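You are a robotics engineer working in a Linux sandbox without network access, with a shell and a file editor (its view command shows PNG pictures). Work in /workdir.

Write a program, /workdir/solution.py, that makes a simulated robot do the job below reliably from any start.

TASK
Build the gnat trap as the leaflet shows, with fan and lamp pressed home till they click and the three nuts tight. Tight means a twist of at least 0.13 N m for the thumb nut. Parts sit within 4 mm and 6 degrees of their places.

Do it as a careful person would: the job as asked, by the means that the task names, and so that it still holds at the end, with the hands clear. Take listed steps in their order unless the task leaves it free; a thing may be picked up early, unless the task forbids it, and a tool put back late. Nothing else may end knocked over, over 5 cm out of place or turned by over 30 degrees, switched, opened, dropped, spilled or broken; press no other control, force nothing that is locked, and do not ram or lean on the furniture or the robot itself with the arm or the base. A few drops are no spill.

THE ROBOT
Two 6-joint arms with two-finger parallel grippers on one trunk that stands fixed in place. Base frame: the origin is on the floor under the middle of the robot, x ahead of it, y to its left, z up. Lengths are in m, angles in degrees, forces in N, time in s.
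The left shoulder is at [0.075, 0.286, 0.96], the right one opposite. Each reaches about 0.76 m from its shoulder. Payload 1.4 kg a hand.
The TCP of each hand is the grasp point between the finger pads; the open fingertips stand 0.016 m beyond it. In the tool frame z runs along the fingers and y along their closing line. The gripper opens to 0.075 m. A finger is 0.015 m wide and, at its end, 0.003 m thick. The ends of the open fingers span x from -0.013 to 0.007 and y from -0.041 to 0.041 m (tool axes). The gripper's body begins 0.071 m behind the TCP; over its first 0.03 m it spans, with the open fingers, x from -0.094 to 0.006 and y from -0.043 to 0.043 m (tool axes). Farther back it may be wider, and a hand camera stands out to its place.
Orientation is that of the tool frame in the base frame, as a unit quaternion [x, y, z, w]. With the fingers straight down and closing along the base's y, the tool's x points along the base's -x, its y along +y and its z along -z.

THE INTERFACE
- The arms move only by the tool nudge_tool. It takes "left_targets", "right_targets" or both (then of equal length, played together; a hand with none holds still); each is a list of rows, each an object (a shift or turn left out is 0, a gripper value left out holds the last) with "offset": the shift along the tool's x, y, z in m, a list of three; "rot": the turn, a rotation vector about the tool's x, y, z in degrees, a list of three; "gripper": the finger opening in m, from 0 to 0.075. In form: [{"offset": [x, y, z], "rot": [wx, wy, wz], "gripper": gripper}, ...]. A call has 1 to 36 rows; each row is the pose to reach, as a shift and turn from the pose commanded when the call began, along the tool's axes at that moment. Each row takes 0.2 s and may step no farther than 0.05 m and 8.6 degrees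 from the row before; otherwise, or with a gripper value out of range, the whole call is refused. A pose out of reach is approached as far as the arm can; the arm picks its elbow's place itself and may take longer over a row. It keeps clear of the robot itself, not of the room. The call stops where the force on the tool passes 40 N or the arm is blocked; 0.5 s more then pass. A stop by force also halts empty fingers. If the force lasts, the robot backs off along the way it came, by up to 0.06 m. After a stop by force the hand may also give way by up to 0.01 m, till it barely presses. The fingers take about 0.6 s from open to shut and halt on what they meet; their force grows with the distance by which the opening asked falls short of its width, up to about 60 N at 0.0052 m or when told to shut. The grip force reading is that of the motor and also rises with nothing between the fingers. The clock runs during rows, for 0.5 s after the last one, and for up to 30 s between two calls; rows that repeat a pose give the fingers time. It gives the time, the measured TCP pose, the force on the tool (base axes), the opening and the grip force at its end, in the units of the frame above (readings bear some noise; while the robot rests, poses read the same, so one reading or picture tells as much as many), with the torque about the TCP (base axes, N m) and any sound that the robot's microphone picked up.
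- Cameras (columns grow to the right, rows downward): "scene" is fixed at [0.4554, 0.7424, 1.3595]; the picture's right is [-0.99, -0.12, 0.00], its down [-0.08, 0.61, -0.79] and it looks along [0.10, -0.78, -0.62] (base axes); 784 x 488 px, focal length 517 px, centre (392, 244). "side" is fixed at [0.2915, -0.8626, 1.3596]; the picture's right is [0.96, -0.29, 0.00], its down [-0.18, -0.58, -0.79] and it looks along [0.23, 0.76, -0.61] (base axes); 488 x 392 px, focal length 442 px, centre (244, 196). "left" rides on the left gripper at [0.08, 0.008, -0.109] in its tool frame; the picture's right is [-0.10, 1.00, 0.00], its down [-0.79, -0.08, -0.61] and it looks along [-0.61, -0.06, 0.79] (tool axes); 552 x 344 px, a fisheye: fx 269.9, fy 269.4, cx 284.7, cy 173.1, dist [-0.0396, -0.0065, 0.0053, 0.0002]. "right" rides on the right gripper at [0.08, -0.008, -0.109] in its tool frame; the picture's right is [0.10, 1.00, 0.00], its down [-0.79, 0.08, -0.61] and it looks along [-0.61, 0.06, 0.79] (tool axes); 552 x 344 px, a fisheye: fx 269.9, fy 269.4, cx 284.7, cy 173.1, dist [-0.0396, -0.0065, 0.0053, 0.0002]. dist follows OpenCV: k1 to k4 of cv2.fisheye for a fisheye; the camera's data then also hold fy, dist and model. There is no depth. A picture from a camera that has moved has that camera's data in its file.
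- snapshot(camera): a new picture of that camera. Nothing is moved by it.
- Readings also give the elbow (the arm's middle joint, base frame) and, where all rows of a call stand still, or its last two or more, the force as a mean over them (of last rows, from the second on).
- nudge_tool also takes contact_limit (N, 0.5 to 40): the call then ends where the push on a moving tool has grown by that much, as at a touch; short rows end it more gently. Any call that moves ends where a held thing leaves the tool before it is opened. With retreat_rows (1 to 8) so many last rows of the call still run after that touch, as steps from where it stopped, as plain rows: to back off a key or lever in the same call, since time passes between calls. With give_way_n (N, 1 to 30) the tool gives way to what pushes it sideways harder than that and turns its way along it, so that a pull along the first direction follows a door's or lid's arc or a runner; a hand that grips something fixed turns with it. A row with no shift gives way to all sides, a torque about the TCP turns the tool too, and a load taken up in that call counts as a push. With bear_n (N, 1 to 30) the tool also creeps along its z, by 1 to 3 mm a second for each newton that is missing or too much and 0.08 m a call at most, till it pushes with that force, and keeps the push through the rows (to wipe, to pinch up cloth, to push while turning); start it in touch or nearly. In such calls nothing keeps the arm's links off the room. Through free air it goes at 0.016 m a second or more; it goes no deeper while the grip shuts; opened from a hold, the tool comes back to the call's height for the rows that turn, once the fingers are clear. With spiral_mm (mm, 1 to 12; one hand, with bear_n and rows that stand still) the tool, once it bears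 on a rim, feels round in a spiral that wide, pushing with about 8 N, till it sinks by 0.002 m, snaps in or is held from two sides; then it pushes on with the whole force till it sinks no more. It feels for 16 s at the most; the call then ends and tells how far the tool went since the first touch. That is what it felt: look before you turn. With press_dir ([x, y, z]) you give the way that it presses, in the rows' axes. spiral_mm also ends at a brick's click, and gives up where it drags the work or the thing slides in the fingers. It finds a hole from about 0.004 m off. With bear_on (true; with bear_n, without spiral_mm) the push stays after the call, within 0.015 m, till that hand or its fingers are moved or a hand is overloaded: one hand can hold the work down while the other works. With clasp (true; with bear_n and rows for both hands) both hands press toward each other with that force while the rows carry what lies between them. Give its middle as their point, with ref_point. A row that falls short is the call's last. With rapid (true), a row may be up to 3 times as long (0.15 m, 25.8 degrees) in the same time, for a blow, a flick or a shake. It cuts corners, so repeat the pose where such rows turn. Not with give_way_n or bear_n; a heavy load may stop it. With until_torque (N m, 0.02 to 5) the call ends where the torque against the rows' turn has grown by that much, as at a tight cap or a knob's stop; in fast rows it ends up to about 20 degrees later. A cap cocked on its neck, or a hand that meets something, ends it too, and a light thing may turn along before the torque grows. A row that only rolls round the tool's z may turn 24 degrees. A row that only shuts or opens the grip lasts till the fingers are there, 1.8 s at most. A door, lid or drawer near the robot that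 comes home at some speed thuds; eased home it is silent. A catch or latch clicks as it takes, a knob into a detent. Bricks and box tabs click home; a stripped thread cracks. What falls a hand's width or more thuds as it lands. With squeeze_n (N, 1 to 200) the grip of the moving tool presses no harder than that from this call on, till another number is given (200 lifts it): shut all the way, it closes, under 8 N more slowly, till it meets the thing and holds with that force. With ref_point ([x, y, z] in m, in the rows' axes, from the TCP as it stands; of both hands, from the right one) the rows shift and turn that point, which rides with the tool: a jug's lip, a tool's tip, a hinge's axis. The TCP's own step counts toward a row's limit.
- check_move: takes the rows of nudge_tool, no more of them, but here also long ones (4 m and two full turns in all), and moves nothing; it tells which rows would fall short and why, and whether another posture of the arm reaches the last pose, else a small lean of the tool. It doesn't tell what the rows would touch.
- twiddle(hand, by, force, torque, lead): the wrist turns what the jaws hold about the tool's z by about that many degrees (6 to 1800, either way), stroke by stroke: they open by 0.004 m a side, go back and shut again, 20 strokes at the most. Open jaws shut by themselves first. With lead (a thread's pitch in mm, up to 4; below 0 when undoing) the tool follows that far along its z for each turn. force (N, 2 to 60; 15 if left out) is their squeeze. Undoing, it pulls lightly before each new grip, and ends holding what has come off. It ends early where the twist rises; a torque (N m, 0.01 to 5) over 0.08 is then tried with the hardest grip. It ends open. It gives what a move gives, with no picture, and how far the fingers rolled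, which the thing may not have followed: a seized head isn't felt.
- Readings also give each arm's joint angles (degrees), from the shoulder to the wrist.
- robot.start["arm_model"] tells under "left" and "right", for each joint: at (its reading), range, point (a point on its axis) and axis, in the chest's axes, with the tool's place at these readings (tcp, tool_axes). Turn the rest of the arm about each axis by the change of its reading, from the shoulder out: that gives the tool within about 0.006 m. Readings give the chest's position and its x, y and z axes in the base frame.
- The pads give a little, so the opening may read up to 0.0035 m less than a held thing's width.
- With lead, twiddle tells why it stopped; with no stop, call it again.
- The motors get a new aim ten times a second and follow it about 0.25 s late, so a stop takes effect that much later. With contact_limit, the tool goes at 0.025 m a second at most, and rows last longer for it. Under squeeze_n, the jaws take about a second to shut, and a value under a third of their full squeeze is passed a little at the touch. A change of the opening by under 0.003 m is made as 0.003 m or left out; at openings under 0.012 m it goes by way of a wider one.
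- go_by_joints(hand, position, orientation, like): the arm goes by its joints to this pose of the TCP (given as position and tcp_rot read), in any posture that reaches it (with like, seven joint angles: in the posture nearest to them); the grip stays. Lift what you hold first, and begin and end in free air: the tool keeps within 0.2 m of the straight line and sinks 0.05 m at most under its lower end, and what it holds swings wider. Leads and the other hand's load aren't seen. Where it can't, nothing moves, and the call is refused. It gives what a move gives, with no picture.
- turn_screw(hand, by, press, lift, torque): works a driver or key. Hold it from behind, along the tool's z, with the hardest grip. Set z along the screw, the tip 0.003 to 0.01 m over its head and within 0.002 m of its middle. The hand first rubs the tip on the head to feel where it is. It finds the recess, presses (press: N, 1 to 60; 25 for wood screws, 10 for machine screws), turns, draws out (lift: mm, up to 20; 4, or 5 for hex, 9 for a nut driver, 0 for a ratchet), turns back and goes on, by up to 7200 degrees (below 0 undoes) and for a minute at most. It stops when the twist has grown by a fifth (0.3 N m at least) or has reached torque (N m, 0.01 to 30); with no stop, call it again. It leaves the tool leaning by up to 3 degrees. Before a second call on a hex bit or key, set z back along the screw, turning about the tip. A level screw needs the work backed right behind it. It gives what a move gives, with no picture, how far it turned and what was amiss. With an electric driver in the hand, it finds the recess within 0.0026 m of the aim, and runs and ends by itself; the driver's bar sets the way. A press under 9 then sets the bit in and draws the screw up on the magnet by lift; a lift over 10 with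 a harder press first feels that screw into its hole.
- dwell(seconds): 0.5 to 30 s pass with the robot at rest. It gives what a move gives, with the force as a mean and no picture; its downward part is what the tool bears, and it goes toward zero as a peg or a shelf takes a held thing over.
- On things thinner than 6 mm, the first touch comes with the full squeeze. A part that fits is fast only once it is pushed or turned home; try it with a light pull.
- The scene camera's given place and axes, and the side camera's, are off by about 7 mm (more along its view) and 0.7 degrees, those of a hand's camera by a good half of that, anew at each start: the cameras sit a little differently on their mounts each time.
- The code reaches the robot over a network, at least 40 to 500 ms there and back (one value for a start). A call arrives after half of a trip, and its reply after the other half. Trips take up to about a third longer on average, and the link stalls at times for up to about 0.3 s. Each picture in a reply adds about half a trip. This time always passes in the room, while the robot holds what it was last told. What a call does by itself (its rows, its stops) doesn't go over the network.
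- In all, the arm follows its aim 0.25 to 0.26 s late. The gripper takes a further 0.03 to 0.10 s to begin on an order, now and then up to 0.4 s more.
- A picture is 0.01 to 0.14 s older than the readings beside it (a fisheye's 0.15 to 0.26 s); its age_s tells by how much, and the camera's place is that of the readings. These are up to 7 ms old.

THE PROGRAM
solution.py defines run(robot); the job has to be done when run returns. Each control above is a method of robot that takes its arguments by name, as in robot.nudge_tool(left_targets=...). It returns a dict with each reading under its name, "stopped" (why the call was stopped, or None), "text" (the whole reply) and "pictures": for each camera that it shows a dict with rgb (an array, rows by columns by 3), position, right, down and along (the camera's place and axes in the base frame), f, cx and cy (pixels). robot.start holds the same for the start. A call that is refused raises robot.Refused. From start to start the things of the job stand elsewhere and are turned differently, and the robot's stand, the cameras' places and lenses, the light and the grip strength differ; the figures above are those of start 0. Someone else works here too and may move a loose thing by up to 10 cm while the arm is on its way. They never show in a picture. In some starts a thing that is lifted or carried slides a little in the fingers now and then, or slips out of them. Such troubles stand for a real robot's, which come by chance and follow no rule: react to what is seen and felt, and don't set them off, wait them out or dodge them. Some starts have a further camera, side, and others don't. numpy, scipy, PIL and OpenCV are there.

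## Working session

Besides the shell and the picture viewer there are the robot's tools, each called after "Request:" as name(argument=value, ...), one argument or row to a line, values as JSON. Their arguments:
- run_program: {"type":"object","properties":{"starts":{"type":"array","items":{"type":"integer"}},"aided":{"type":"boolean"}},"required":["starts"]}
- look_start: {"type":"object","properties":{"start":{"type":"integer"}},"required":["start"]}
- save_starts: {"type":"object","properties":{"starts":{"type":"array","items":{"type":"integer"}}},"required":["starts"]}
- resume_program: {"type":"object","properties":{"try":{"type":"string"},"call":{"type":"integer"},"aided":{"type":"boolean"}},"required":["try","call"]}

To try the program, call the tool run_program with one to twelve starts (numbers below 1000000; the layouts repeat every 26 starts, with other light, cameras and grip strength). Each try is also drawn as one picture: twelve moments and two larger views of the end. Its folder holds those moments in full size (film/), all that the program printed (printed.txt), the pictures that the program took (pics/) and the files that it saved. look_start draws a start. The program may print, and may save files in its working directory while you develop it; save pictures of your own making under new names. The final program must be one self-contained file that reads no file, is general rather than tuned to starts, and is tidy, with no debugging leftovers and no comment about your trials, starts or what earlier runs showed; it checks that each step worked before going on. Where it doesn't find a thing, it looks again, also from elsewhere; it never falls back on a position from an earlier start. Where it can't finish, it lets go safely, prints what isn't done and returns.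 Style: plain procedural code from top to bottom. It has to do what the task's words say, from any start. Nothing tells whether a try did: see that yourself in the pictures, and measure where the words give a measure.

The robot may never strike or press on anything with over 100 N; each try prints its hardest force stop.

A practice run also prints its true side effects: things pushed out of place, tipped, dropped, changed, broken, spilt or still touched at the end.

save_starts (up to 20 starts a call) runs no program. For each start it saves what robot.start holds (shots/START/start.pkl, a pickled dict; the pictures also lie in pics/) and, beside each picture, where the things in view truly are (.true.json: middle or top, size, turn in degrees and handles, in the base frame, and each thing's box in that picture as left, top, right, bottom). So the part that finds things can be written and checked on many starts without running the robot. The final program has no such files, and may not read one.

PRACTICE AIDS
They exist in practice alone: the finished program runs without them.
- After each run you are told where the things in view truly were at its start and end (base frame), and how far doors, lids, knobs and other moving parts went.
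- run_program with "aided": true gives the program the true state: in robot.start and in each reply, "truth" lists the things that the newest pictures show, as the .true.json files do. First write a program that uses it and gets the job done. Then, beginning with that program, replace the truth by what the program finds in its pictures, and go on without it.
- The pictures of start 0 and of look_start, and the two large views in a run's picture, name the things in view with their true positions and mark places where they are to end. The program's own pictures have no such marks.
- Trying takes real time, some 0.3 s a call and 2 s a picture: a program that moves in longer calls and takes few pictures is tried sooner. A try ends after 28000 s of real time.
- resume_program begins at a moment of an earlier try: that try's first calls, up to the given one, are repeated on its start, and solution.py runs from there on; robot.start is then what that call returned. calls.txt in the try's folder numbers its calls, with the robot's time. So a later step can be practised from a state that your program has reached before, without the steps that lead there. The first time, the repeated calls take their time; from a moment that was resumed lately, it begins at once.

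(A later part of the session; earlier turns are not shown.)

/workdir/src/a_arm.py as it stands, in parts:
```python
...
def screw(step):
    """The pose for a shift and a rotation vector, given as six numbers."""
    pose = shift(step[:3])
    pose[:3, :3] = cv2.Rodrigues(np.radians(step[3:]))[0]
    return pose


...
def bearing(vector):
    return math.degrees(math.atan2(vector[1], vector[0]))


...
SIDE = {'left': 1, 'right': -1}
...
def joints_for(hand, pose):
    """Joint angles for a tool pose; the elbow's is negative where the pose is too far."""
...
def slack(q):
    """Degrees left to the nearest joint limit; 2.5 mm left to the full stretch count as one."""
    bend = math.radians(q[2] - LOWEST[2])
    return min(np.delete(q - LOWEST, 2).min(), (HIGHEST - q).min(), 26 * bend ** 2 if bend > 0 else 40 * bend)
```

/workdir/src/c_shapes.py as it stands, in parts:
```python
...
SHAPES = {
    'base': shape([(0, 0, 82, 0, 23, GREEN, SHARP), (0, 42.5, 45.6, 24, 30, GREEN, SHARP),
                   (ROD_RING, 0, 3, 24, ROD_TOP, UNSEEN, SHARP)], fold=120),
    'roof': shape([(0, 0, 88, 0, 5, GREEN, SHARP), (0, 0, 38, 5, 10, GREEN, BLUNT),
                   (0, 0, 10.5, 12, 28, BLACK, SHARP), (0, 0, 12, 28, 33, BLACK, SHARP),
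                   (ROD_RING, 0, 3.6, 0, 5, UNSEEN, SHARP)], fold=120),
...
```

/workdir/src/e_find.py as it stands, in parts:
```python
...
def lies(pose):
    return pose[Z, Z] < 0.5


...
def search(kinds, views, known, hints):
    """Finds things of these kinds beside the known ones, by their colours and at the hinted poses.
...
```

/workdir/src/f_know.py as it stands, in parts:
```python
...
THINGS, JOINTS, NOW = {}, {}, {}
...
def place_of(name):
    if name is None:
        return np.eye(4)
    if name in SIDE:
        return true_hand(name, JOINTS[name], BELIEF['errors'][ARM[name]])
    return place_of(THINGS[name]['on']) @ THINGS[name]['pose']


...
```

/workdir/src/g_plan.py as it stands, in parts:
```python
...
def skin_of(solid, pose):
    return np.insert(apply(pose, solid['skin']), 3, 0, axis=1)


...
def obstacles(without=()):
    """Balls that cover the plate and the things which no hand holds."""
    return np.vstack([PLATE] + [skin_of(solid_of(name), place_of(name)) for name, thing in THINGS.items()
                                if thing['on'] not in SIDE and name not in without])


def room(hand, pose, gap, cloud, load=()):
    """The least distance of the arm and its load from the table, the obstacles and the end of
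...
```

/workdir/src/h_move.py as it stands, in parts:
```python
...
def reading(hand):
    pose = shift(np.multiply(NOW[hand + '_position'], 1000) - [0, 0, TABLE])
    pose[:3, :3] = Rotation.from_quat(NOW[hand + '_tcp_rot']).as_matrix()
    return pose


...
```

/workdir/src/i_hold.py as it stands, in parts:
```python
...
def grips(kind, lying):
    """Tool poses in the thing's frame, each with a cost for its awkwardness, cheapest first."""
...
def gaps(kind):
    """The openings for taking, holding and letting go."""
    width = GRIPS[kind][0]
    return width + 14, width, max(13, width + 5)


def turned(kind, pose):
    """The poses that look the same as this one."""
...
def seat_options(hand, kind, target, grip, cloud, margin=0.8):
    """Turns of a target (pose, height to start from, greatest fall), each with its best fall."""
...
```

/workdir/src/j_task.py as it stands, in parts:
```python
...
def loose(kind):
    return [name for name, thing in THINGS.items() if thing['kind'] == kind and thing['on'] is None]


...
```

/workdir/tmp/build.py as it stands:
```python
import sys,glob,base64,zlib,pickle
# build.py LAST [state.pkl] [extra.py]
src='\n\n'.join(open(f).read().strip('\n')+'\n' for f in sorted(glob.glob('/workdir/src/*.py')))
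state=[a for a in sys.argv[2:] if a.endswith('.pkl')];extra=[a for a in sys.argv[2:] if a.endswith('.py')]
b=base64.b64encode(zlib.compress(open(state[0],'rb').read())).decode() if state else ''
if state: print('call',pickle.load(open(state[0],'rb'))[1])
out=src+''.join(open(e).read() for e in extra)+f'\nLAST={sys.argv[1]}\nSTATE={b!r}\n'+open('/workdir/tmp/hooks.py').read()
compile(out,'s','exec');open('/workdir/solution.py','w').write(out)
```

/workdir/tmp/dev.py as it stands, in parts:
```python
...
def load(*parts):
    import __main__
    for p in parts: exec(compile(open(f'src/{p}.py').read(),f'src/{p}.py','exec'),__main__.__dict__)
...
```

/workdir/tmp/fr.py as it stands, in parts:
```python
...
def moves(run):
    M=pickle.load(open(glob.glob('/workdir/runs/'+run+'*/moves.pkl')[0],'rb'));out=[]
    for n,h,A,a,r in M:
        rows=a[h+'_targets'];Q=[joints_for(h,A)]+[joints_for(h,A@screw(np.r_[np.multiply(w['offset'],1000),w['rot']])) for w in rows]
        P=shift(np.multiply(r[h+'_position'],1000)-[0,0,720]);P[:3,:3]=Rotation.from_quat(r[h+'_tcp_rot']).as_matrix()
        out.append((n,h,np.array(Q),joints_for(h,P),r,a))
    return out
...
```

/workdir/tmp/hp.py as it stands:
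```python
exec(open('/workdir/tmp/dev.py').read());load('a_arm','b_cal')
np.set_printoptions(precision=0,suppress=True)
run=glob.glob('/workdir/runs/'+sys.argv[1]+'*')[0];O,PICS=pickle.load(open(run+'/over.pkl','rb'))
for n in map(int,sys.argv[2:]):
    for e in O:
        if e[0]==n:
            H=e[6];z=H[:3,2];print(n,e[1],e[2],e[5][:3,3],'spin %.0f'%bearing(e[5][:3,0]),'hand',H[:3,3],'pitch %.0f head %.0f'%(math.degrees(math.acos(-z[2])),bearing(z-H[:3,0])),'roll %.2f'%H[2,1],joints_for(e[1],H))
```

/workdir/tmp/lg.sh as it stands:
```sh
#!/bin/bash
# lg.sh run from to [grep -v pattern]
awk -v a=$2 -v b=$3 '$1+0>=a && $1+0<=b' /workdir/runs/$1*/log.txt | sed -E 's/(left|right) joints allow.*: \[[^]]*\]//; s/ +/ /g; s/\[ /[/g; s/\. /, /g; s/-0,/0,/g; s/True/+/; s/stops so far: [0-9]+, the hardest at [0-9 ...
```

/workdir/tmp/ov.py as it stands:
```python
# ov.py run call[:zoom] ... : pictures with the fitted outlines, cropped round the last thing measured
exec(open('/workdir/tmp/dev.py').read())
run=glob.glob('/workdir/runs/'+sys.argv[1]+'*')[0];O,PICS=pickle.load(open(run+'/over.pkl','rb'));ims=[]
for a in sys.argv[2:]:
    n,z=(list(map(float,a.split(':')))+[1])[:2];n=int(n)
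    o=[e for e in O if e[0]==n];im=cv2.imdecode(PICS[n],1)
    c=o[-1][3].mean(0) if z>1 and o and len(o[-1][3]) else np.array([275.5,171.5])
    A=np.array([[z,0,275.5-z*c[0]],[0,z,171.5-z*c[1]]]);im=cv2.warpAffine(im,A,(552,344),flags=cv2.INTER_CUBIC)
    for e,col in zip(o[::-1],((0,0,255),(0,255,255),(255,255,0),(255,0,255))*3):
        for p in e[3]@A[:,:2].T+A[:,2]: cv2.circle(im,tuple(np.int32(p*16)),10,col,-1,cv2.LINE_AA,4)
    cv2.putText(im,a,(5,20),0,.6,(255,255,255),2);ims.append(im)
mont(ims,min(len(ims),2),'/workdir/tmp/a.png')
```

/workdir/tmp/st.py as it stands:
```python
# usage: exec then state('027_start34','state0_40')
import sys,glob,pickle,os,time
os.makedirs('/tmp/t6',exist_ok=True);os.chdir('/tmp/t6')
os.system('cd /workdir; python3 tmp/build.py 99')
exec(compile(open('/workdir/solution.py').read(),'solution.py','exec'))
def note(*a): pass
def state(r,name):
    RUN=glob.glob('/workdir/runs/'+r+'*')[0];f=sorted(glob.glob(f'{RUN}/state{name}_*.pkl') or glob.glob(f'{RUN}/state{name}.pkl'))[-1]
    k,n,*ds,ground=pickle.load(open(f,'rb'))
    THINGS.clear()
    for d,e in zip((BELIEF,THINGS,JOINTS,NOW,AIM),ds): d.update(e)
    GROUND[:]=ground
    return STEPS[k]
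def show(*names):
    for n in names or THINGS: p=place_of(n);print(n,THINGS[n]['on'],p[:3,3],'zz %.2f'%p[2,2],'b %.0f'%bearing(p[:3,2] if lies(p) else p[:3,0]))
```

```bash
cd /workdir && for a in "31 90 101" "31 168 178" "32 134 145" "35 140 151" "35 216 227" "40 99 109" "40 275 285" "41 432 445"; do set -- $a; echo "-- $1"; W=130 tmp/lg.sh 027_start$1 $2 $3 " see | lag " | grep -E "held|plan|TROUBLE| 30 $" ; done
```

```text
-- 31
 94 held lure [2.8 0.5 -4.1 0, 0.4 0, ] 0.82 0.82 | still 0.82 0.82
 97 held lure SLID [0, -0.1 0.4 0.3 0.7 -0.2] 0.51 0.78 | still 0.46 0.76
 100 held lure SLID [3.3 0.7 -0.3 0, -24.2 0, ] 0.62 0.78 | still 0.07 0.78
 101 TROUBLE the grip does not suit the place 1427
-- 31
 174 held lure SLID [1.2 0.4 -3.2 -0.3 -4.8 0.1] 0.89 0.84 | still 0.78 0.88
 177 held lure SLID [3.3 -0.1 0.8 0.3 -9.8 -0.1] 0.79 0.74 | still 0.0 0.52
 178 TROUBLE the grip does not suit the place 1427
-- 32
 134 plan short 19 left 60 1.0
 143 l 2 t332 z28.8 F [0.6 0.3 0.2] T-0.01 gap15.0/25 30 
 145 held short19 SLID [-1.7 -0.2 -0.3 -0.4 -8, 0.5] 0.85 | still 0.76
 145 TROUBLE the grip does not suit the place 1427
-- 35
 146 l 2 t390 z48.5 F [0.7 -2.5 0.5] T0.04 gap15.0/30 30 
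 148 held short19 [1.9 -0.9 -2, -0.7 -2.6 1.1] 0.79 | still 0.79
 151 held short19 SLID [0.2 1.4 -2, 1.4 -4.6 -1.7] 0.79 | still 0.64
 151 TROUBLE the grip does not suit the place 1432
-- 35
 216 held short17 SLID [1.6 0.9 0.9 0, 11.6 0.1] 0.86 | still 0.72
 223 held short17 SLID [-1.3 -0.7 -0.2 0, -5.9 -0.1] 0.69 0.82 | still 0.63 0.79
 227 held short17 SLID [-0.5 -0.1 -3, 0, -13.4 0, ] 0.85 | still 0.71
 227 TROUBLE the grip does not suit the place 1432
-- 40
 102 held lure SLID [2.3 -0.1 -2.4 0.1 -4.2 -0.1] 0.76 0.78 | still 0.58 0.88
 105 held lure [0.3 0, 0.3 0.1 0.2 -0.1] 0.33 0.83 | still 0.33 0.83
 108 held lure SLID [-1.2 0, -0.9 0.2 12, -0.2] 0.86 0.96 | still 0.74 0.87
 109 TROUBLE the grip does not suit the place 1427
-- 40
 281 held lure [1.2 -0.2 -2.1 0.1 -0.1 -0.1] 0.71 0.91 | still 0.71 0.91
 284 held lure SLID [1.3 0.1 -0.3 -0.1 -8.6 0.1] 0.6 0.92 | still 0.28 0.95
 285 TROUBLE the grip does not suit the place 1427
-- 41
 434 held lamp SLID [0, 0.1 -0.6 0.2 3.8 0.4] 0.88 | still 0.84
 441 held lamp [0.7 0.2 -0.4 0.3 -0.9 0.4] 0.73 0.76 | still 0.73 0.76
 444 held lamp SLID [1.9 0, -6.4 0.2 17.4 0.2] 0.74 0.76 | still 0.83 0.49
 445 TROUBLE the grip does not suit the place 1427
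```

```bash
cd /workdir && W=170 tmp/lg.sh 027_start31 86 101 " lag "; python3 tmp/ov.py 027_start31 93:2 94:2 96:2 97:2 99:2 100:2
```

```text
 86 held lure SLID [-1.8 -0.5 2.5 0.1 -0.8 0, ] 0.89 | still 0.87
 86 see l86 base + 0.72 628 [0.8 -0.8 2, -0.2 -0.2 0, ] chi 2
 87 r 2 t211 z281.6 F [0.7 -0.2 -0.3] T-0.02 gap74.9/0 
 88 r 26 t217 z129.8 F [7.3 -0.1 -2, ] T0.02 gap74.9/0 
 89 see r89 base + 0.69 512 [2.9 0.4 1.8 0.1 -0.3 -0.1] chi 3
 89 see r89 cup + 0.76 94 [0.4 0.2 -0.1 0.1 0, 0, ] chi 0
 90 l 2 t218 z163.5 F [0.2 -0.8 -1.5] T-0.02 gap24.0/26 
 91 l 2 t219 z155.2 F [-2.8 1.5 -0.7] T-0.02 gap24.0/26 
 92 l 9 t222 z82.5 F [1.2 -1.2 0.6] T-0.02 gap24.0/26 
 94 see r93 base + 0.55 449 [0.2 0, 0.3 0, 0, 0, ] chi 4
 94 see l94 base + 0.66 759 [-0.6 -0.9 0.5 -0.1 0, -0.1] chi 1
 94 see r93 cup + 0.51 82 [0.2 0.2 0.1 0.1 0, 0, ] chi 1
 94 see l94 cup + 0.66 176 [0.3 -0.2 0.6 -0.1 0.1 0, ] chi 6
 94 held lure [2.8 0.5 -4.1 0, 0.4 0, ] 0.82 0.82 | still 0.82 0.82
 94 miss [-5.6 0.1 20.1]
 95 l 4 t225 z62.8 F [-0.5 0.3 0.1] T0.00 gap24.0/27 
 97 see r96 base + 0.54 433 [0.1 -0.1 0.1 0, 0, 0, ] chi 1
 97 see l97 base + 0.74 723 [0.5 1, -0.1 0, 0, 0.1] chi 2
 97 see r96 cup + 0.55 76 [0.1 0, 0, 0, 0, 0, ] chi 0
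 97 see l97 cup + 0.78 136 [0.1 0, -0.1 0, 0, 0, ] chi 1
 97 held lure SLID [0, -0.1 0.4 0.3 0.7 -0.2] 0.51 0.78 | still 0.46 0.76
 97 miss [-0.6 -1.9 0.4]
 98 l 2 t228 z61.0 F [-0.3 0.5 0.4] T-0.01 gap24.0/27 
 100 see r99 base + 0.56 434 [0.1 -0.1 0.1 0, 0, 0, ] chi 1
 100 see l100 base + 0.74 727 [-0.4 -0.5 0, 0, 0, -0.1] chi 1
 100 see r99 cup + 0.55 76 [0, 0, 0, 0, 0, 0.] chi 0
 100 see l100 cup + 0.80 137 [0, 0, 0, 0, 0, 0.] chi 0
 100 held lure SLID [3.3 0.7 -0.3 0, -24.2 0, ] 0.62 0.78 | still 0.07 0.78
 101 r 26 t235 z281.0 F [0.6 -0.6 1.2] T-0.01 gap74.9/0 
 101 TROUBLE the grip does not suit the place 1427
```

View /workdir/tmp/a.png

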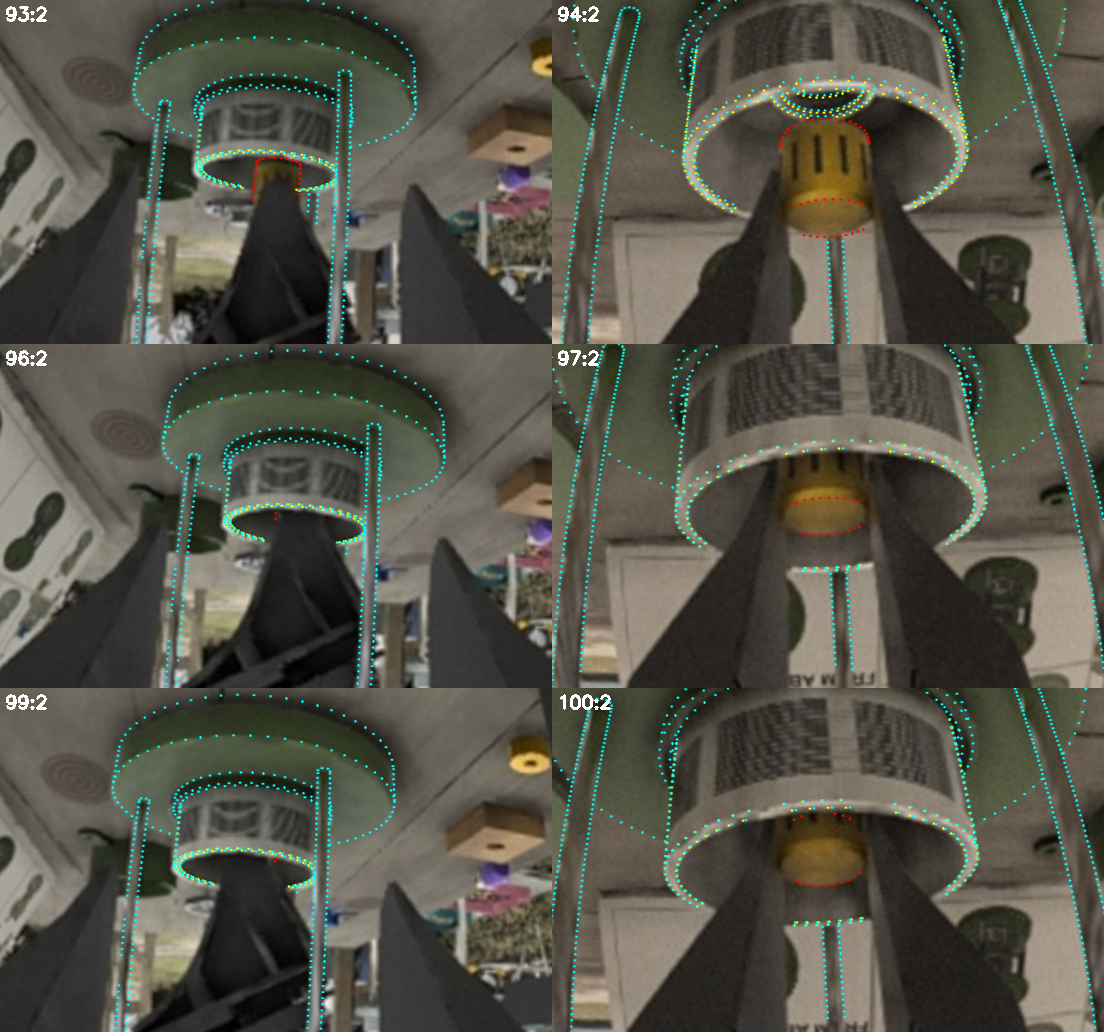

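```bash
cd /workdir && for s in 31 33 35 37 38 39 40 41 42; do echo "-- $s: $(grep -E "plan (rotor|lamp|press)| press [0-9]|heard|blocked" runs/027_start$s/log.txt | sed -E 's/.*plan ([a-z]+) ([a-z]+ )?(l|r)[a-z]+ ([0-9]+).*/\n   \1 \2\3\4/; s/.*F \[ *[-0-9.]+ +[-0-9.]+ +([-0-9.]+) *\].*heard: *([a-z]+).*/\2@\1/; s/.*blocked.*/BLOCK/; s/^ *[0-9]+ press ([0-9]+) .*/p\1/' | tr '\n' ' ')"; done; W=170 tmp/lg.sh 027_start42 528 537 " see "; python3 tmp/hp.py 027_start42 531 533 535 
```

```text
-- 31:     rotor l25 p8 p14 p20 snap@23.7 p26     lamp l70 p8 snap@11.1 p14 thud@-2. 
-- 33:     rotor l25     rotor l25 p8 p14 p20 snap@22.4 p26 
-- 35:     rotor l45 p8 p14 p20 snap@21.4 p26     lamp r40 p8 p14 p20 snap@20.7 p26 
-- 37:     rotor l54 p8 p14 p20 snap@22. p26 
-- 38:     rotor l25 p8 p14 p20 snap@22.1 p26     lamp r40 p8 snap@10.6 p14 
-- 39:     rotor l40 p8 p14 snap@17.9 p20     lamp r80 p8 p14 p20 BLOCK     press lamp r10 p8 p14 p20 p26 snap@23.6 p32 
-- 40:     rotor l50 p8 p14 p20 p26 snap@23.3 p32     lamp r90 p8 snap@11.3 p14 
-- 41:     rotor l40 p8 p14 p20 snap@22.2 p26     lamp l60     lamp l90 p8 p14 snap@18.1 p20 
-- 42:     rotor r25 p8 p14 p20 p26 snap@24.6 p32     lamp l80 p8 p14 p20 BLOCK     press lamp r25 p8 p14 p20 snap@22. p26 
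 528 l 6 t1071 z170.3 F [-0.5 1.4 1.8] T0.02 gap19.7/28 
 528 down 4 [0.2 -0.1 -0.9] 1.8
 529 l 3 t1072 z167.9 F [-2.9 1.7 2.7] T-0.02 gap19.7/28 
 529 down 0.0 [0.7 -0.3 0.8] 2.7
 530 l 17 t1076 z163.6 F [0, -0.2 6.6] T-0.03 gap19.7/29 
 530 press 8 [3.6 0.2 -0.8 0.1 0.5 0.2]
 532 l 14 t1080 z159.1 F [0.8 0.6 12.9] T0.01 gap19.7/29 
 532 press 14 [8.1 0.4 -1.6 0.1 1.3 0.3]
 534 l 14 t1083 z153.4 F [-1, 1.2 18.6] T-0.03 gap19.7/29 
 534 press 20 [13.9 0.9 -3.6 0, 2.4 0.8]
 536 l 14 t1086 z165.1 F [-1.4 1.9 3.6] T0.02 gap19.7/29 stopped in row 12 (left hand): the arm was blocked; the commanded pose is now the measured one
 537 l 2 t1087 z165.6 F [-1.5 0.3 2.9] T0.01 gap19.7/29 
```

```bash
cd /workdir && cat > tmp/t.py <<'E'
exec(open('/workdir/tmp/st.py').read())
M=pickle.load(open('/workdir/runs/027_start39/moves.pkl','rb'))
for n,h,aim,a,r in M:
    if 774<=n<=780:
        NOW.update(r);print(n,h,'aim',joints_for(h,aim),'read',joints_for(h,reading(h)), np.array(r[h+'_joint angles']))
        if n in(776,778):
            for w in a[h+'_targets'][::2]:
                p=aim@screw(np.r_[np.multiply(w['offset'],1000),w['rot']]);print('    ',p[:3,3],joints_for(h,p))
E
python3 tmp/t.py; grep "plan nut" runs/027_start39/log.txt
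```

```text
774 right aim [22.8 47.8 51.2 53.6 89.9 -5.6] read [22.9 47.7 51.4 53.5 90.1 -5.7] [22.9 47.7  0.  51.4 53.5 90.1 -5.7]
775 right aim [22.9 47.6 51.7 53.3 90.  -5.6] read [22.8 47.  53.7 51.5 90.2 -5.7] [22.8 47.   0.  53.5 51.7 90.2 -5.7]
776 right aim [22.9 47.4 53.8 51.4 90.  -5.6] read [ 26.5  60.4  27.7  74.8 113.6  54.5] [ 26.5  60.5   0.   27.5  74.9 113.7  54.5]
     [553.4 -97.5 192.6] [22.8 47.6 54.  52.3 89.9 -5.6]
     [552.2 -95.5 192.8] [23.6 47.5 54.1 52.3 94.4  4.1]
     [551.6 -94.6 193. ] [24.3 48.1 53.  53.6 98.8 13.9]
     [551.3 -93.5 193.3] [ 24.9  49.4  50.4  56.3 102.9  23.8]
     [551.2 -92.3 193.4] [ 25.5  51.6  46.1  60.6 106.7  33.9]
     [551.4 -91.  193.6] [ 26.1  55.1  39.4  66.7 110.   44.2]
     [552.  -89.6 193.8] [ 26.5  61.1  27.7  75.9 112.8  54.9]
     [555.3 -89.3 197.7] [ 26.5  60.8  27.5  75.3 113.2  54.9]
777 right aim [ 26.5  60.8  27.5  75.3 113.2  54.9] read [ 26.6  60.7  27.2  75.1 113.7  54.5] [ 26.6  60.5   0.   27.5  74.9 113.7  54.4]
778 right aim [ 26.5  60.8  27.5  75.3 113.2  54.9] read [ 26.8  68.6  15.7  82.2 114.2  54.9] [ 26.8  68.7   0.   15.6  82.3 114.3  54.9]
     [557.2 -90.3 210.2] [ 26.5  65.3  15.6  82.  113.6  54.5]
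     [ 535.1 -101.5  167.4] [ 26.4  70.5  14.5  87.5 113.6  54.5]
     [ 533.6 -102.6  155.7] [ 26.4  71.8  14.5  87.5 113.6  54.5]
779 right aim [ 26.8  68.6  15.7  82.2 114.2  54.9] read [ 26.8  67.9  17.2  81.9 115.   54.9] [ 26.8  69.    0.   15.1  83.  114.9  54.9]
780 right aim [ 26.8  68.6  15.7  82.2 114.2  54.9] read [ 32.6  45.7  49.   82.1 114.9  60.9] [ 32.6  45.6   0.   49.2  82.  114.9  60.9]
 749 plan nut 7 right 25 1.2
 926 plan nut 5 right 10 1.1
1044 plan nut 6 right 5 1.1
```

```bash
cd /workdir && cat > tmp/t.py <<'E'
exec(open('/workdir/tmp/st.py').read())
_,_,kind,onto,seat,entry,greatest=state('027_start33',9)
show('lamp','block','base','rack');name='lamp';pose=place_of(name);cloud=obstacles([name])
target=(place_of(onto)@seat,entry,greatest)
for aw,grip in sorted(grips(kind,True),key=lambda g:bearing([-g[1][2,2],g[1][0,2]])):
    out=[]
    for h in SIDE:
        best=-99;bs=-99
        for o in turned(kind,pose):
            t=o@grip
            if abs(t[Z,Y])<.3:
                best=max(best,room(h,t,gaps(kind)[0],np.vstack([cloud,skin_of(SHAPES[kind],pose)])));bs=max(bs,slack(joints_for(h,t)))
        out+=[h[0],round(best),round(bs),len(seat_options(h,kind,target,grip,cloud))]
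    print(round(bearing([-grip[2,2],grip[0,2]])),*out,end=' | ')
E
python3 tmp/t.py; ls runs/027_start33/film
```

```text
lamp None [284.4 -60.6  11.1] zz 0.03 b 61
block None [341.4 -34.6  -0.6] zz 1.00 b -1
base None [488.3 -63.7  -0.1] zz 1.00 b -3
rack None [ 375.3 -258.1   -0.3] zz 1.00 b 157
-120 l -1 26 0 r -99 -44 0 | -110 l -1 40 0 r -99 -41 0 | -100 l -1 54 0 r -99 -40 0 | -90 l -1 61 0 r -99 -39 0 | -80 l -1 57 0 r -99 -38 0 | -70 l -1 53 1 r -99 -39 2 | -60 l -1 50 1 r -99 -39 1 | -50 l -1 47 1 r -99 -40 1 | -40 l -2 44 3 r -99 -41 1 | 40 l -20 26 1 r -99 -52 1 | 50 l -4 23 3 r -99 -27 3 | 60 l -2 20 1 r -2 5 1 | 70 l -2 17 2 r -2 24 2 | 80 l -2 14 2 r -2 41 2 | 90 l -2 10 3 r -2 58 2 | 100 l -1 7 0 r -1 65 0 | 110 l -2 3 0 r -1 56 0 | 120 l -13 -2 0 r -1 44 0 | 130 l -69 -11 0 r -1 34 0 | 140 l -99 -18 0 r -1 26 0 | 00_0s.png
01_45s.png
02_114s.png
03_148s.png
04_217s.png
05_335s.png
06_497s.png
07_695s.png
08_956s.png
09_1121s.png
10_1314s.png
11_1515s.png
```

View /workdir/runs/027_start33/film.png

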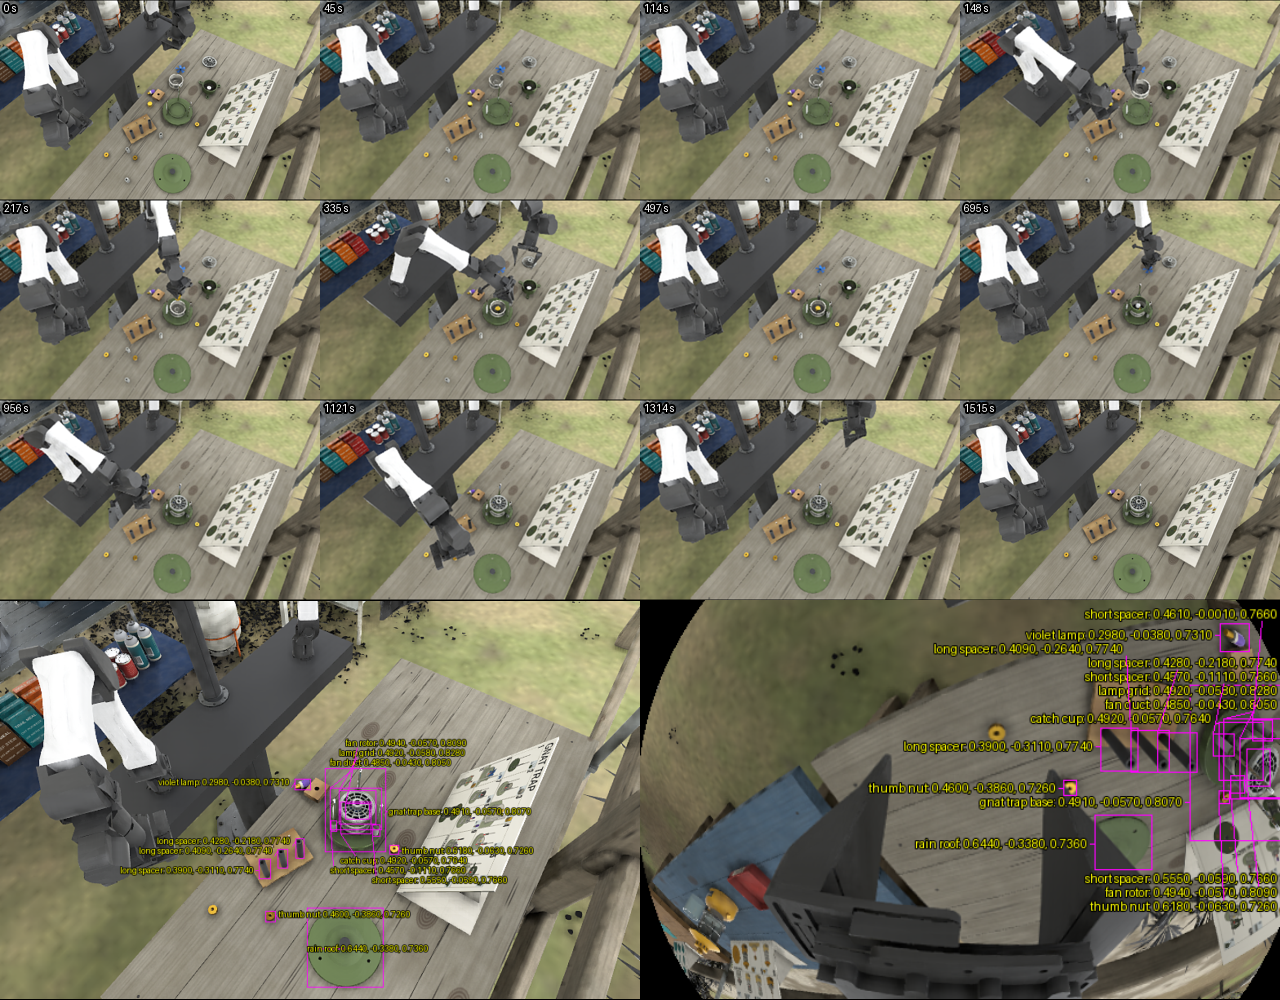

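```bash
cd /workdir && cat > tmp/t.py <<'E'
exec(open('/workdir/tmp/st.py').read())
def table(kind,name,onto,seat,entry,greatest):
    pose=place_of(name);cloud=obstacles([name])
    target=(place_of(onto)@seat,entry,greatest)
    for aw,grip in sorted(grips(kind,lies(pose)),key=lambda g:bearing([-g[1][2,2],g[1][0,2]])):
        out=[]
        for h in SIDE:
            best=-99;bs=-99
            for o in turned(kind,pose):
                t=o@grip
                if abs(t[Z,Y])<.3:
                    best=max(best,room(h,t,gaps(kind)[0],np.vstack([cloud,skin_of(SHAPES[kind],pose)])));bs=max(bs,slack(joints_for(h,t)))
            if best>-40: out+=[h[0],round(best),round(bs),len(seat_options(h,kind,target,grip,cloud))]
        if out: print(round(bearing([-grip[2,2],grip[0,2]])),*out,end=' | ')
    print()
_,_,kind,*d=state('027_start37',8);show('grid','leaflet');table(kind,'grid',*d)
_,_,kind,*d=state('027_start36',4);show(*loose('short'),'base','rack','block',*loose('long'),*loose('nut'),'lamp');table(kind,loose('short')[0],*d)
E
python3 tmp/t.py; ls runs/027_start36/state*;  W=120 tmp/lg.sh 027_start36 170 432 " see | lag |find" | grep -E "==|plan|held|miss|down|TROUBLE|heard|seen" | cut -c1-70 | paste -sd'|' | sed 's/short//g; s/| */|/g' | cut -c1-3500
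```

```text
grid None [785.8 393.1  -0.3] zz 1.00 b -0
leaflet None [835.3  -9.4   0. ] zz 0.87 b 2
62 l -11 0 3 | 64 l -17 2 3 | 66 l -22 3 3 | 68 l -28 5 3 | 70 l -34 6 2 | 
short 15 None [ 360.9 -153.2    7.8] zz 0.00 b 19
base None [577.1  36.2  -1. ] zz 1.00 b 19
rack None [ 340.6 -264.2   -0.3] zz 1.00 b -3
block None [341.7 -72.8  -0.8] zz 1.00 b 2
long 12 None [ 372.9 -215.8   10. ] zz 1.00 b 0
long 13 None [ 370.3 -265.5    9.8] zz 1.00 b 1
long 14 None [ 367.6 -315.5    9.7] zz 1.00 b -0
nut 9 None [ 532.2 -513.3    0.5] zz 1.00 b 0
nut 10 None [ 620.7 -483.1    0.2] zz 1.00 b 0
nut 11 None [ 360.  -377.4   -0.6] zz 1.00 b -0
lamp None [ 287.5 -117.9   11.2] zz -0.01 b 61
-120 l -3 22 0 r -3 7 0 | -110 l -3 20 0 r -3 25 0 | -100 l -3 17 0 r -3 41 0 | -90 l -4 14 0 r -2 56 0 | -80 l -5 21 0 r -3 63 0 | -70 l -3 26 0 r -3 51 1 | -60 l -4 29 0 r -4 40 2 | -50 l -3 30 0 r -3 30 2 | -40 l -3 29 0 r -3 22 1 | 40 l -30 15 3 | 50 l -12 21 3 | 60 l -3 25 3 | 70 l -3 23 3 r -3 17 3 | 80 l -3 20 3 r -3 34 3 | 90 l -4 17 0 r -2 52 0 | 100 l -5 18 0 r -3 67 0 | 110 l -6 23 0 r -3 57 0 | 120 l -4 27 0 r -4 46 0 | 130 l -3 29 0 r -3 36 0 | 140 l -3 29 0 r -3 28 0 | 
runs/027_start36/state0_40.pkl
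runs/027_start36/state1_78.pkl
runs/027_start36/state2_110.pkl
runs/027_start36/state3_216.pkl
runs/027_start36/state3_428.pkl
runs/027_start36/state4_474.pkl
runs/027_start36/state4_516.pkl
runs/027_start36/state4_558.pkl
runs/027_start36/state4_600.pkl
runs/027_start36/state4_663.pkl
 170 held 18 SLID [0.4 0, -2.8 -0.2 -9.3 0.3] 0.88 |still 0.76|177 held 18 SLID [0.8 0.1 -1, 0.5 0, -0.6] 0.58 0.9 |still 0.59|177 miss [-1.2 0, 12.7]|180 held 18 SLID [-0.8 -0.4 4.6 -0.2 10.8 0.2] 0.8 0.8 |still 0|184 held 18 SLID [0.4 -0.1 0, -0.6 -0.2 1.1] 0.8 |still 0.77|190 held 18 SLID [0.2 0.1 -1.9 0.1 -6.3 -0.1] 0.82 0.81 |still |194 held 18 SLID [0.8 0, -2.4 -0.1 -4.4 0.2] 0.86 |still 0.8|201 held 18 SLID [-0.5 -1, 2.3 -0.7 4.8 0.7] 0.86 0.85 |still 0|201 miss [-1.9 -0.1 11.4]|204 held 18 [-0.3 -0.1 0.4 -0.1 0.6 0.2] 0.86 0.82 |still 0.86 |204 miss [-1.1 0.2 -1.9]|206 down 142 [0, 0.1 2.5] 0.3|207 down 129 [0.3 0.1 2.5] 0.9|208 down 94 [2.2 0.5 4.7] 3.6|209 down 54 [2.9 -0.1 4.6] 0.9|210 down 26.25 [2.7 -0.6 3.5] 1.1|214 seen [+] [0.6 -0.1 -0.2 0.1 -0.6 0, ]|216 == step 3 a  spacer real 1337 cpu 192|216 plan  17 right 60 1.0|227 held 17 SLID [0.3 -0.5 -3.6 -1.1 -8.4 1.5] 0.81 |still 0.74|231 held 17 SLID [-1.1 0.4 1.3 1, -0.3 -1.1] 0.93 |still 0.89|238 held 17 [0.4 0, -0.8 0, 0.1 0, ] 0.78 0.85 |still 0.78 0.85|238 miss [-0.9 -1.1 13.2]|241 held 17 SLID [0, 0.1 3.2 0.1 8.6 -0.2] 0.83 0.84 |still 0.6|245 held 17 SLID [0.4 0.3 -3.3 0.3 -8.4 -0.5] 0.92 |still 0.87|253 held 17 [0.3 -0.1 0.1 0.1 0, -0.1] 0.5 0.96 |still 0.5 0.96|253 miss [0.5 -1.7 12.1]|256 held 17 [0.1 0, 0, 0.1 0, -0.2] 0.55 0.91 |still 0.55 0.91|256 miss [0.2 -0.8 0.6]|258 down 142 [2.1 2.2 3.1] -0.2|259 down 129 [2.4 1.9 5, ] 0.6|260 down 94 [3.7 11, 10.4] 1.8|263 held 17 [-0.1 -0.2 0.7 0, -0.1 -0.1] 0.68 0.9 |still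 0.68 0|263 miss [-4.1 -7, -2.8]|266 held 17 [0.3 -0.1 -0.2 0, 0.2 0, ] 0.72 0.92 |still 0.72 0.|266 miss [1.4 -1.4 2.1]|269 held 17 [-0.4 0, 0.6 0, -0.1 0, ] 0.75 0.94 |still 0.75 0.9|269 miss [0.7 -0.1 0.5]|271 down 142 [1.3 -0.4 6.8] 7.1|274 held 17 SLID [-0.7 0.2 2.8 -0.2 10.9 0.3] 0.72 0.93 |still |278 held 17 SLID [-1.6 -0.1 2.8 -0.1 0.1 0.3] 0.82 |still 0.78|285 held 17 SLID [1.8 -0.5 -3.7 -0.2 -4.7 0.4] 0.69 0.76 |still|285 miss [-1.6 -0.7 14.4]|288 held 17 [-0.2 0.1 -0.4 0, 0.3 0, ] 0.86 0.73 |still 0.86 0.|288 miss [-1.1 1.4 2.8]|290 down 142 [1.3 0.8 7.3] 5.7|293 held 17 SLID [0.2 0.3 0.2 0.2 1, -0.4] 0.61 0.86 |still 0.5|293 miss [-2.1 -1.3 -0.3]|296 held 17 SLID [-0.4 0.3 1.3 0.3 5.7 -0.6] 0.78 0.86 |still 0|296 miss [-2, -1.3 0, ]|299 held 17 SLID [0.6 -0.7 -2.3 -0.3 -6.7 0.4] 0.79 0.81 |still|299 miss [1.4 -0.9 -1.4]|301 down 142 [4.9 3.3 9, ] 3.9|304 held 17 [0, 0.2 -0.3 0, 0.6 0.1] 0.78 0.92 |still 0.78 0.92|304 miss [-0.7 0.1 -0.4]|306 down 142 [4.9 2.9 8, ] 3.6|309 held 17 SLID [-0.4 0.1 1.4 -0.1 0.6 0.1] 0.75 0.83 |still 0|309 miss [2.6 3.5 0.5]|312 held 17 SLID [1.1 0.2 -2.7 0.3 -7.7 -0.3] 0.75 0.89 |still |316 held 17 [-0.2 0, 0, 0.1 0, -0.1] 0.95 |still 0.95|323 held 17 [0.2 0, -0.3 0, 0.2 0, ] 0.64 0.96 |still 0.64 0.96|323 miss [-0.6 -0.2 12.2]|326 held 17 [-0.1 0, 0.2 0, 0.2 0, ] 0.73 0.94 |still 0.73 0.94|326 miss [-0.1 0, 0, ]|328 down 142 [0.9 0.6 6.3] 6.6|331 held 17 SLID [0, 0, 2.2 -0.1 9.3 0.1] 0.84 0.86 |still 0.5 |335 held 17 [-0.5 0.1 0.2 0, 0.6 0, ] 0.92 |still 0.92|342 held 17 [0.1 -0.2 0.3 0, 0.5 0, ] 0.67 0.79 |still 0.67 0.7|342 miss [-0.9 0, 13.4]|345 held 17 [0.1 0.1 0.1 0, 0.5 0.1] 0.79 0.81 |still 0.79 0.81|345 miss [-0.5 0.4 0.3]|347 down 142 [2.1 2.7 7.6] 5.2|350 held 17 [0.2 -0.2 -0.3 0, 1.1 -0.1] 0.77 0.79 |still 0.77 0|350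 miss [0.2 -4.6 -0.5]|353 held 17 [-0.3 0, 0.6 0, 0.1 0, ] 0.86 0.78 |still 0.86 0.78|353 miss [0.3 0, 1.5]|355 down 142 [2.6 1.1 6.6] 5.4|358 held 17 [0.2 -0.1 -0.3 0, 0.2 0, ] 0.87 0
```

```bash
cd /workdir && cat > tmp/stat.py <<'E'
import sys,glob,re
for d in sorted(glob.glob('/workdir/runs/'+sys.argv[1]+'_*')):
    out=[];cur=None;last=None;sl=0
    for l in open(d+'/log.txt'):
        w=l.split()
        if len(w)<3: continue
        if w[1]=='plan' and w[2] not in('press','turn'):
            cur=[w[2][:2] if w[2]!='relay' else 'RELAY',0,0];out.append(cur);last=None
        if w[1]=='down' and cur:
            h=float(w[2])
            if last is None or h>=last: cur[1]+=1
            last=h
        if w[1]=='held' and 'SLID' in l and cur:
            v=[float(x) for x in re.search(r'\[(.*?)\]',l).group(1).split()]
            cur[2]+=abs(v[4])>4.5
        if w[1]=='TROUBLE': out.append(['!',0,0])
    print(d[-2:],' '.join(k+(str(n) if n!=1 and k!='!' else '')+"'"*s for k,n,s in out))
E
python3 tmp/stat.py 027; python3 tmp/ov.py 027_start36 325:3 326:3 344:3 345:3
```

```text
31 cu lu0'' ! lu0''' ! ! ! lu' sh2' sh'' sh3'''' du ro gr la lo lo lo ro0 ! ! ! ! ! !
32 cu4 lu'' sh0' ! sh2''' sh4'''''' sh du2 ! ! ! ! ! !
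33 cu lu sh sh' sh du ro0 ! ro gr ! ! ! ! ! !
34 cu ! ! ! ! ! !
35 cu lu'' sh0' ! sh0''' ! sh'' sh sh2 du ro2 gr la3''''''''''' lo lo lo ro13 ! ro' nu nu ! nu
36 cu lu sh'''''''''''' sh10''''''''' ! sh'' ! ! ! ! ! !
37 cu lu sh2' sh sh2 du ro' ! ! ! ! ! !
38 cu lu sh'' sh2' sh2' du ro3''' gr la''' lo2' lo lo ro nu nu nu
39 cu' lu' sh' sh sh du11 ! du ro gr la ! lo lo lo ro nu ! ! nu nu
40 cu2 lu0'' ! lu0 ! ! lu0'''''' ! lu sh sh2'' sh''''''''''''''''''' sh'''' du ro gr la2 lo lo lo ro nu ! ! ! ! ! !
41 cu'' lu'' sh5' sh3 sh2 du3 ro gr la0' ! la lo lo lo ro nu nu' nu
42 cu' lu sh4''' sh'' sh9''''' du ro gr la2 ! lo lo' lo ro nu nu nu
```

View /workdir/tmp/a.png

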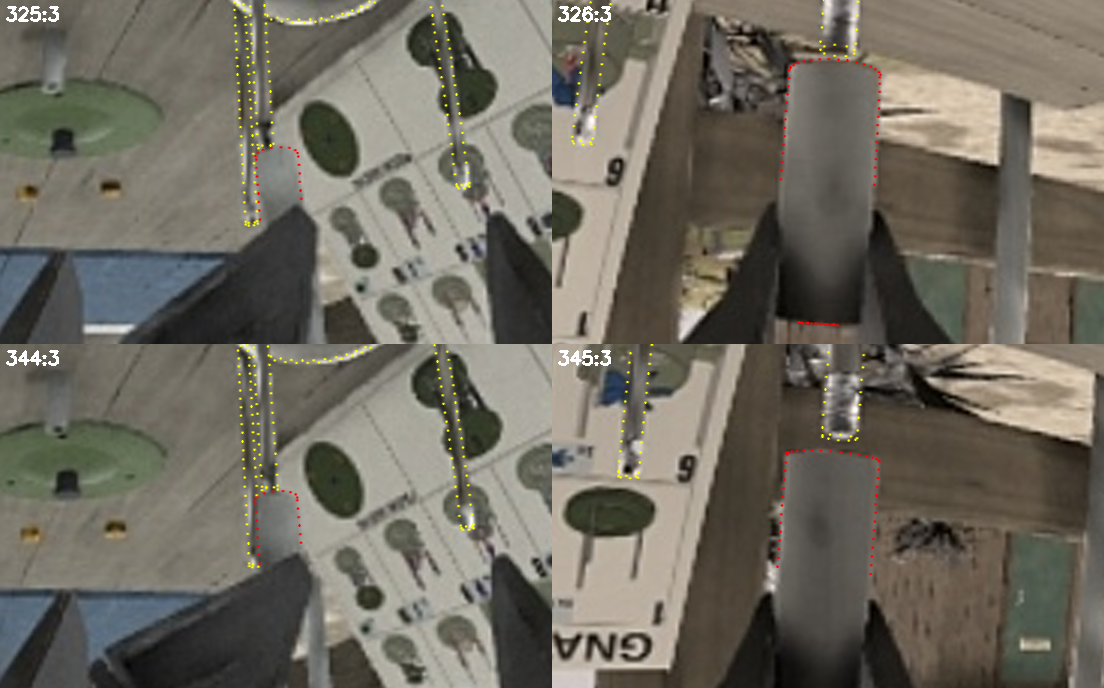

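```bash
cd /workdir && cat > tmp/jq.py <<'E'
exec(open('/workdir/tmp/st.py').read())
M=pickle.load(open(glob.glob('/workdir/runs/'+sys.argv[1]+'*')[0]+'/moves.pkl','rb'))
for n,h,aim,a,r in M:
    if any(int(x.split('-')[0])<=n<=int(x.split('-')[-1]) for x in sys.argv[2:]):
        NOW.update(r);w=a[h+'_targets'][-1];p=aim@screw(np.r_[np.multiply(w['offset'],1000),w['rot']])
        print(n,h[0],len(a[h+'_targets']),'cmd',p[:3,3],joints_for(h,p),'lag',(reading(h)-p)[:3,3],joints_for(h,reading(h))-joints_for(h,p),'F',np.array(r[h+'_wrist_force']))
E
python3 tmp/jq.py 027_start36 257-261 270-272 327-329 | sed -E 's/ +/ /g; s/\[ /[/g'
```

```text
257 r 2 cmd [536.9 43.1 214.4] [36.9 37.7 77.2 14.2 95.4 4.9] lag [0.1 -0.3 0.2] [-0. 0. -0.2 0.3 -0.1 -0.1] F [2.7 2.1 1.7]
258 r 6 cmd [536.9 43.2 202.3] [36.9 38.4 79. 11.8 95.5 4.9] lag [2.5 1. 2.8] [-0.1 0. -0.2 -0.5 -0.1 -0.1] F [2.6 1.4 -0.2]
259 r 4 cmd [537.2 42.8 189. ] [36.9 39.2 80.7 9.3 95.5 4.9] lag [2.7 0.8 4.8] [-0.1 -0.2 -0.3 -0.4 -0.1 -0.1] F [-6.2 -4.3 0.6]
260 r 8 cmd [536.8 43.7 153.8] [37. 41.9 84.4 2.8 95.5 4.9] lag [3.1 9.2 10. ] [0.2 -0.4 0.1 -2.4 -1.3 0.1] F [0.1 1.9 1.8]
261 r 12 cmd [538.2 41.5 214.5] [36.7 37.8 77.1 14.3 95.5 4.9] lag [-1. 2.4 -1.6] [-0. 0. 0.4 -0.7 -0.8 0.4] F [0.7 0.4 -1.3]
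270 r 2 cmd [538.4 52.9 214.2] [39.2 40.5 72.4 17.5 103.1 11.4] lag [0.2 -0.4 -1.8] [-0.1 0.1 0.2 -0.2 -0.2 0.1] F [2.7 1.9 -0.5]
271 r 5 cmd [538.4 52.9 202.2] [39.2 41. 74.2 15.2 103.1 11.4] lag [0.9 -0.7 6.6] [-0. -0.6 -0.2 0.2 0.3 0. ] F [-2.1 -1.3 7.1]
272 r 3 cmd [538.6 52.4 215.1] [39.2 40.4 72.2 17.8 103. 11.4] lag [-0. -0.3 -0.2] [0.1 0. 0.1 -0. 0.4 0.1] F [-1.2 -1.2 -1.2]
327 r 2 cmd [540.7 55.4 213.6] [38. 40.3 73.2 15.6 97.2 5.9] lag [0.3 -0.5 0. ] [-0.1 0.1 -0.3 0.4 -0.1 -0. ] F [0. -0.3 1.6]
328 r 6 cmd [540.5 55.6 201.6] [38.1 40.9 75. 13.2 97.2 5.9] lag [0.6 0.8 6.2] [-0. -0.3 -0.8 0.8 -0.2 -0. ] F [-2.5 -1.9 6.6]
329 r 3 cmd [540.6 55.5 214.5] [38. 40.2 73.1 15.8 97.1 5.9] lag [0.8 0.3 -0. ] [-0.1 0.2 -0.4 0.2 -0.2 -0. ] F [-2.2 -1.5 -0.7]
```

```bash
cd /workdir && W=120 tmp/lg.sh 027_start39 215 341 " see | lag |find" | grep -E "==|plan|held|miss|down|TROUBLE|heard|seen" | cut -c1-64 | sed 's/ | still.*//; s/ | s.*//' | head -36 | paste -sd'|' | sed 's/duct//g; s/| */|/g' ; echo; W=120 tmp/lg.sh 027_start35 700 888 " see | lag |find" | grep -E "==|plan|held|miss|down|TROUBLE|heard|seen" | sed -n '/roof/,$p' | cut -c1-64 | sed 's/ | still.*//; s/ | s.*//' | head -30 | paste -sd'|' | sed 's/roof//g; s/| */|/g'
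```

```text
 215 seen [+] [0, -0.1 0, 0.5 -0.6 0, ]|217 == step 5 the  real 1721 cpu 313|217 plan  right 25 1.1|228 held  [-1.8 -0.3 -2.8 -0.9 -0.3 -0.7] 0.8|231 held  [0.2 0, -0.2 0.1 0.2 0.1] 0.68|238 held  [-0.1 0.1 0.1 0.1 -0.1 0, ] 0.72 0.66|238 miss [-1.9 -0.3 12.4]|241 held  [0, 0, 0, 0, 0.1 0, ] 0.69 0.67|241 miss [0.1 0.2 0.6]|243 down 98 [1.7 0.4 8.3] 12.2|246 held  SLID [0.3 0.1 1.3 -1, 1.1 -0.1] 0.73 0.67|246 miss [-1.1 0.1 0.9]|248 down 98 [1.6 0.9 7.8] 13.5|251 held  [-0.2 0, 0.5 -0.2 0.6 -0.1] 0.69 0.65|251 miss [0.7 1.9 -0.3]|254 held  [0.1 0, 0.2 -0.1 0.3 -0.1] 0.69 0.66|254 miss [-0.5 0.3 -1.8]|256 down 98 [1.3 0.3 6.9] 10.8|259 held  [0.1 0, 0, -0.1 0.8 0.1] 0.72 0.63|259 miss [-0.1 -1.6 1.3]|261 down 98 [0.9 0.3 7.4] 11.7|264 held  [0.2 0.1 0.2 0, 0.7 0, ] 0.7 0.66|264 miss [1, 0, 2.7]|266 down 98 [1.8 0.3 7.5] 8.3|269 held  SLID [0.4 0.4 0.5 -0.1 1.2 0.6] 0.74 0.67|269 miss [-1.9 1, 1.8]|272 held  [-0.1 0, 0.2 0, -0.3 -0.1] 0.73 0.66|272 miss [-0.3 0.6 -1.5]|274 down 98 [2.9 0.8 6.8] 11.2|277 held  [-0.1 0.1 0, -0.1 0.7 0, ] 0.72 0.7|277 miss [1.5 -1.5 -0.3]|280 held  [0.2 0, 0.1 0, 0.2 0, ] 0.72 0.7|284 held  [0.1 0, 0.3 0.1 0.1 -0.1] 0.66|291 held  [0, 0, 0.1 0.1 -0.1 -0.1] 0.76 0.68|291 miss [0.8 0.1 13.1]|294 held  [-0.1 0, 0.1 0.1 0, -0.1] 0.72 0.67

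 764 == step 14 the  real 3627 cpu 589|764 plan  right 25 0.7|775 held  [-2.6 0.4 -1.6 -0.2 0.3 -0.3] 0.65|779 held  SLID [-1.7 -0.1 2.6 0.1 -0.5 -0.5] 0.78|785 held  [0.1 0, 0, 0, 0, 0.2] 0.79 0.79|785 miss [-2.4 -4.2 11, ]|788 held  [0, 0, 0.1 0, 0.1 0, ] 0.8 0.8|788 miss [-0.3 -3, 1.9]|791 held  [-0.1 0, 0, 0, 0, 0, ] 0.79 0.77|791 miss [-0.9 -1.3 0.6]|793 down 4 [0.7 0.7 7.6] 8.3|796 held  [0, 0, 0, 0, 0.3 0, ] 0.79 0.78|796 miss [1.2 0.2 2.2]|798 down 4 [0, 0.4 6.8] 9.7|801 held  [0, 0, 0, -0.1 0.1 0, ] 0.81 0.78|801 miss [0.6 0.6 3, ]|803 down 4 [0.6 1, 7, ] 10.8|806 held  [0, 0, -0.1 -0.1 0.3 0.1] 0.79 0.78|806 miss [-0.1 -1.5 1.6]|808 down 4 [2, 1.4 7.1] 9.7|811 held  [0.1 0, -0.1 0, 0.7 0, ] 0.77 0.78|811 miss [2.4 1, 1, ]|814 held  [0, 0, 0.1 0, 0, 0, ] 0.78 0.77|814 miss [0.5 0.3 -2.6]|816 down 4 [2.5 1.5 6.6] 7.5|819 held  [0.1 0, -0.2 -0.1 0.9 0, ] 0.79 0.77|819 miss [-2.5 -2, 0.8]|822 held  [0, 0, 0, 0, 0.1 0, ] 0.79 0.77|822 miss [-1.6 -0.9 -1, ]|824 down 4 [0.2 -0.3 6, ] 4.3
```

```bash
cd /workdir && python3 tmp/ov.py 027_start39 240:2 241:1.5 && cp tmp/a.png tmp/b.png && python3 tmp/ov.py 027_start35 790:2 791:1.3 && python3 -c "
import cv2,numpy as np
cv2.imwrite('tmp/a.png',np.vstack([cv2.imread('tmp/b.png'),cv2.imread('tmp/a.png')]))"; W=130 tmp/lg.sh 027_start39 240 241 | grep see;  W=130 tmp/lg.sh 027_start35 790 791 | grep see
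```

```text
 241 see l240 base + 0.67 431 [-0.1 0, 0.1 0, 0, 0, ] chi 0
 241 see r241 base + 0.72 314 [0.4 0, 0.2 0, 0, 0.1] chi 0
 791 see l790 base + 0.69 461 [0, 0.1 0, 0, 0, 0, ] chi 0
 791 see r791 base None 0.00 0 [0, 0, 0, 0, 0, 0.] chi 0
```

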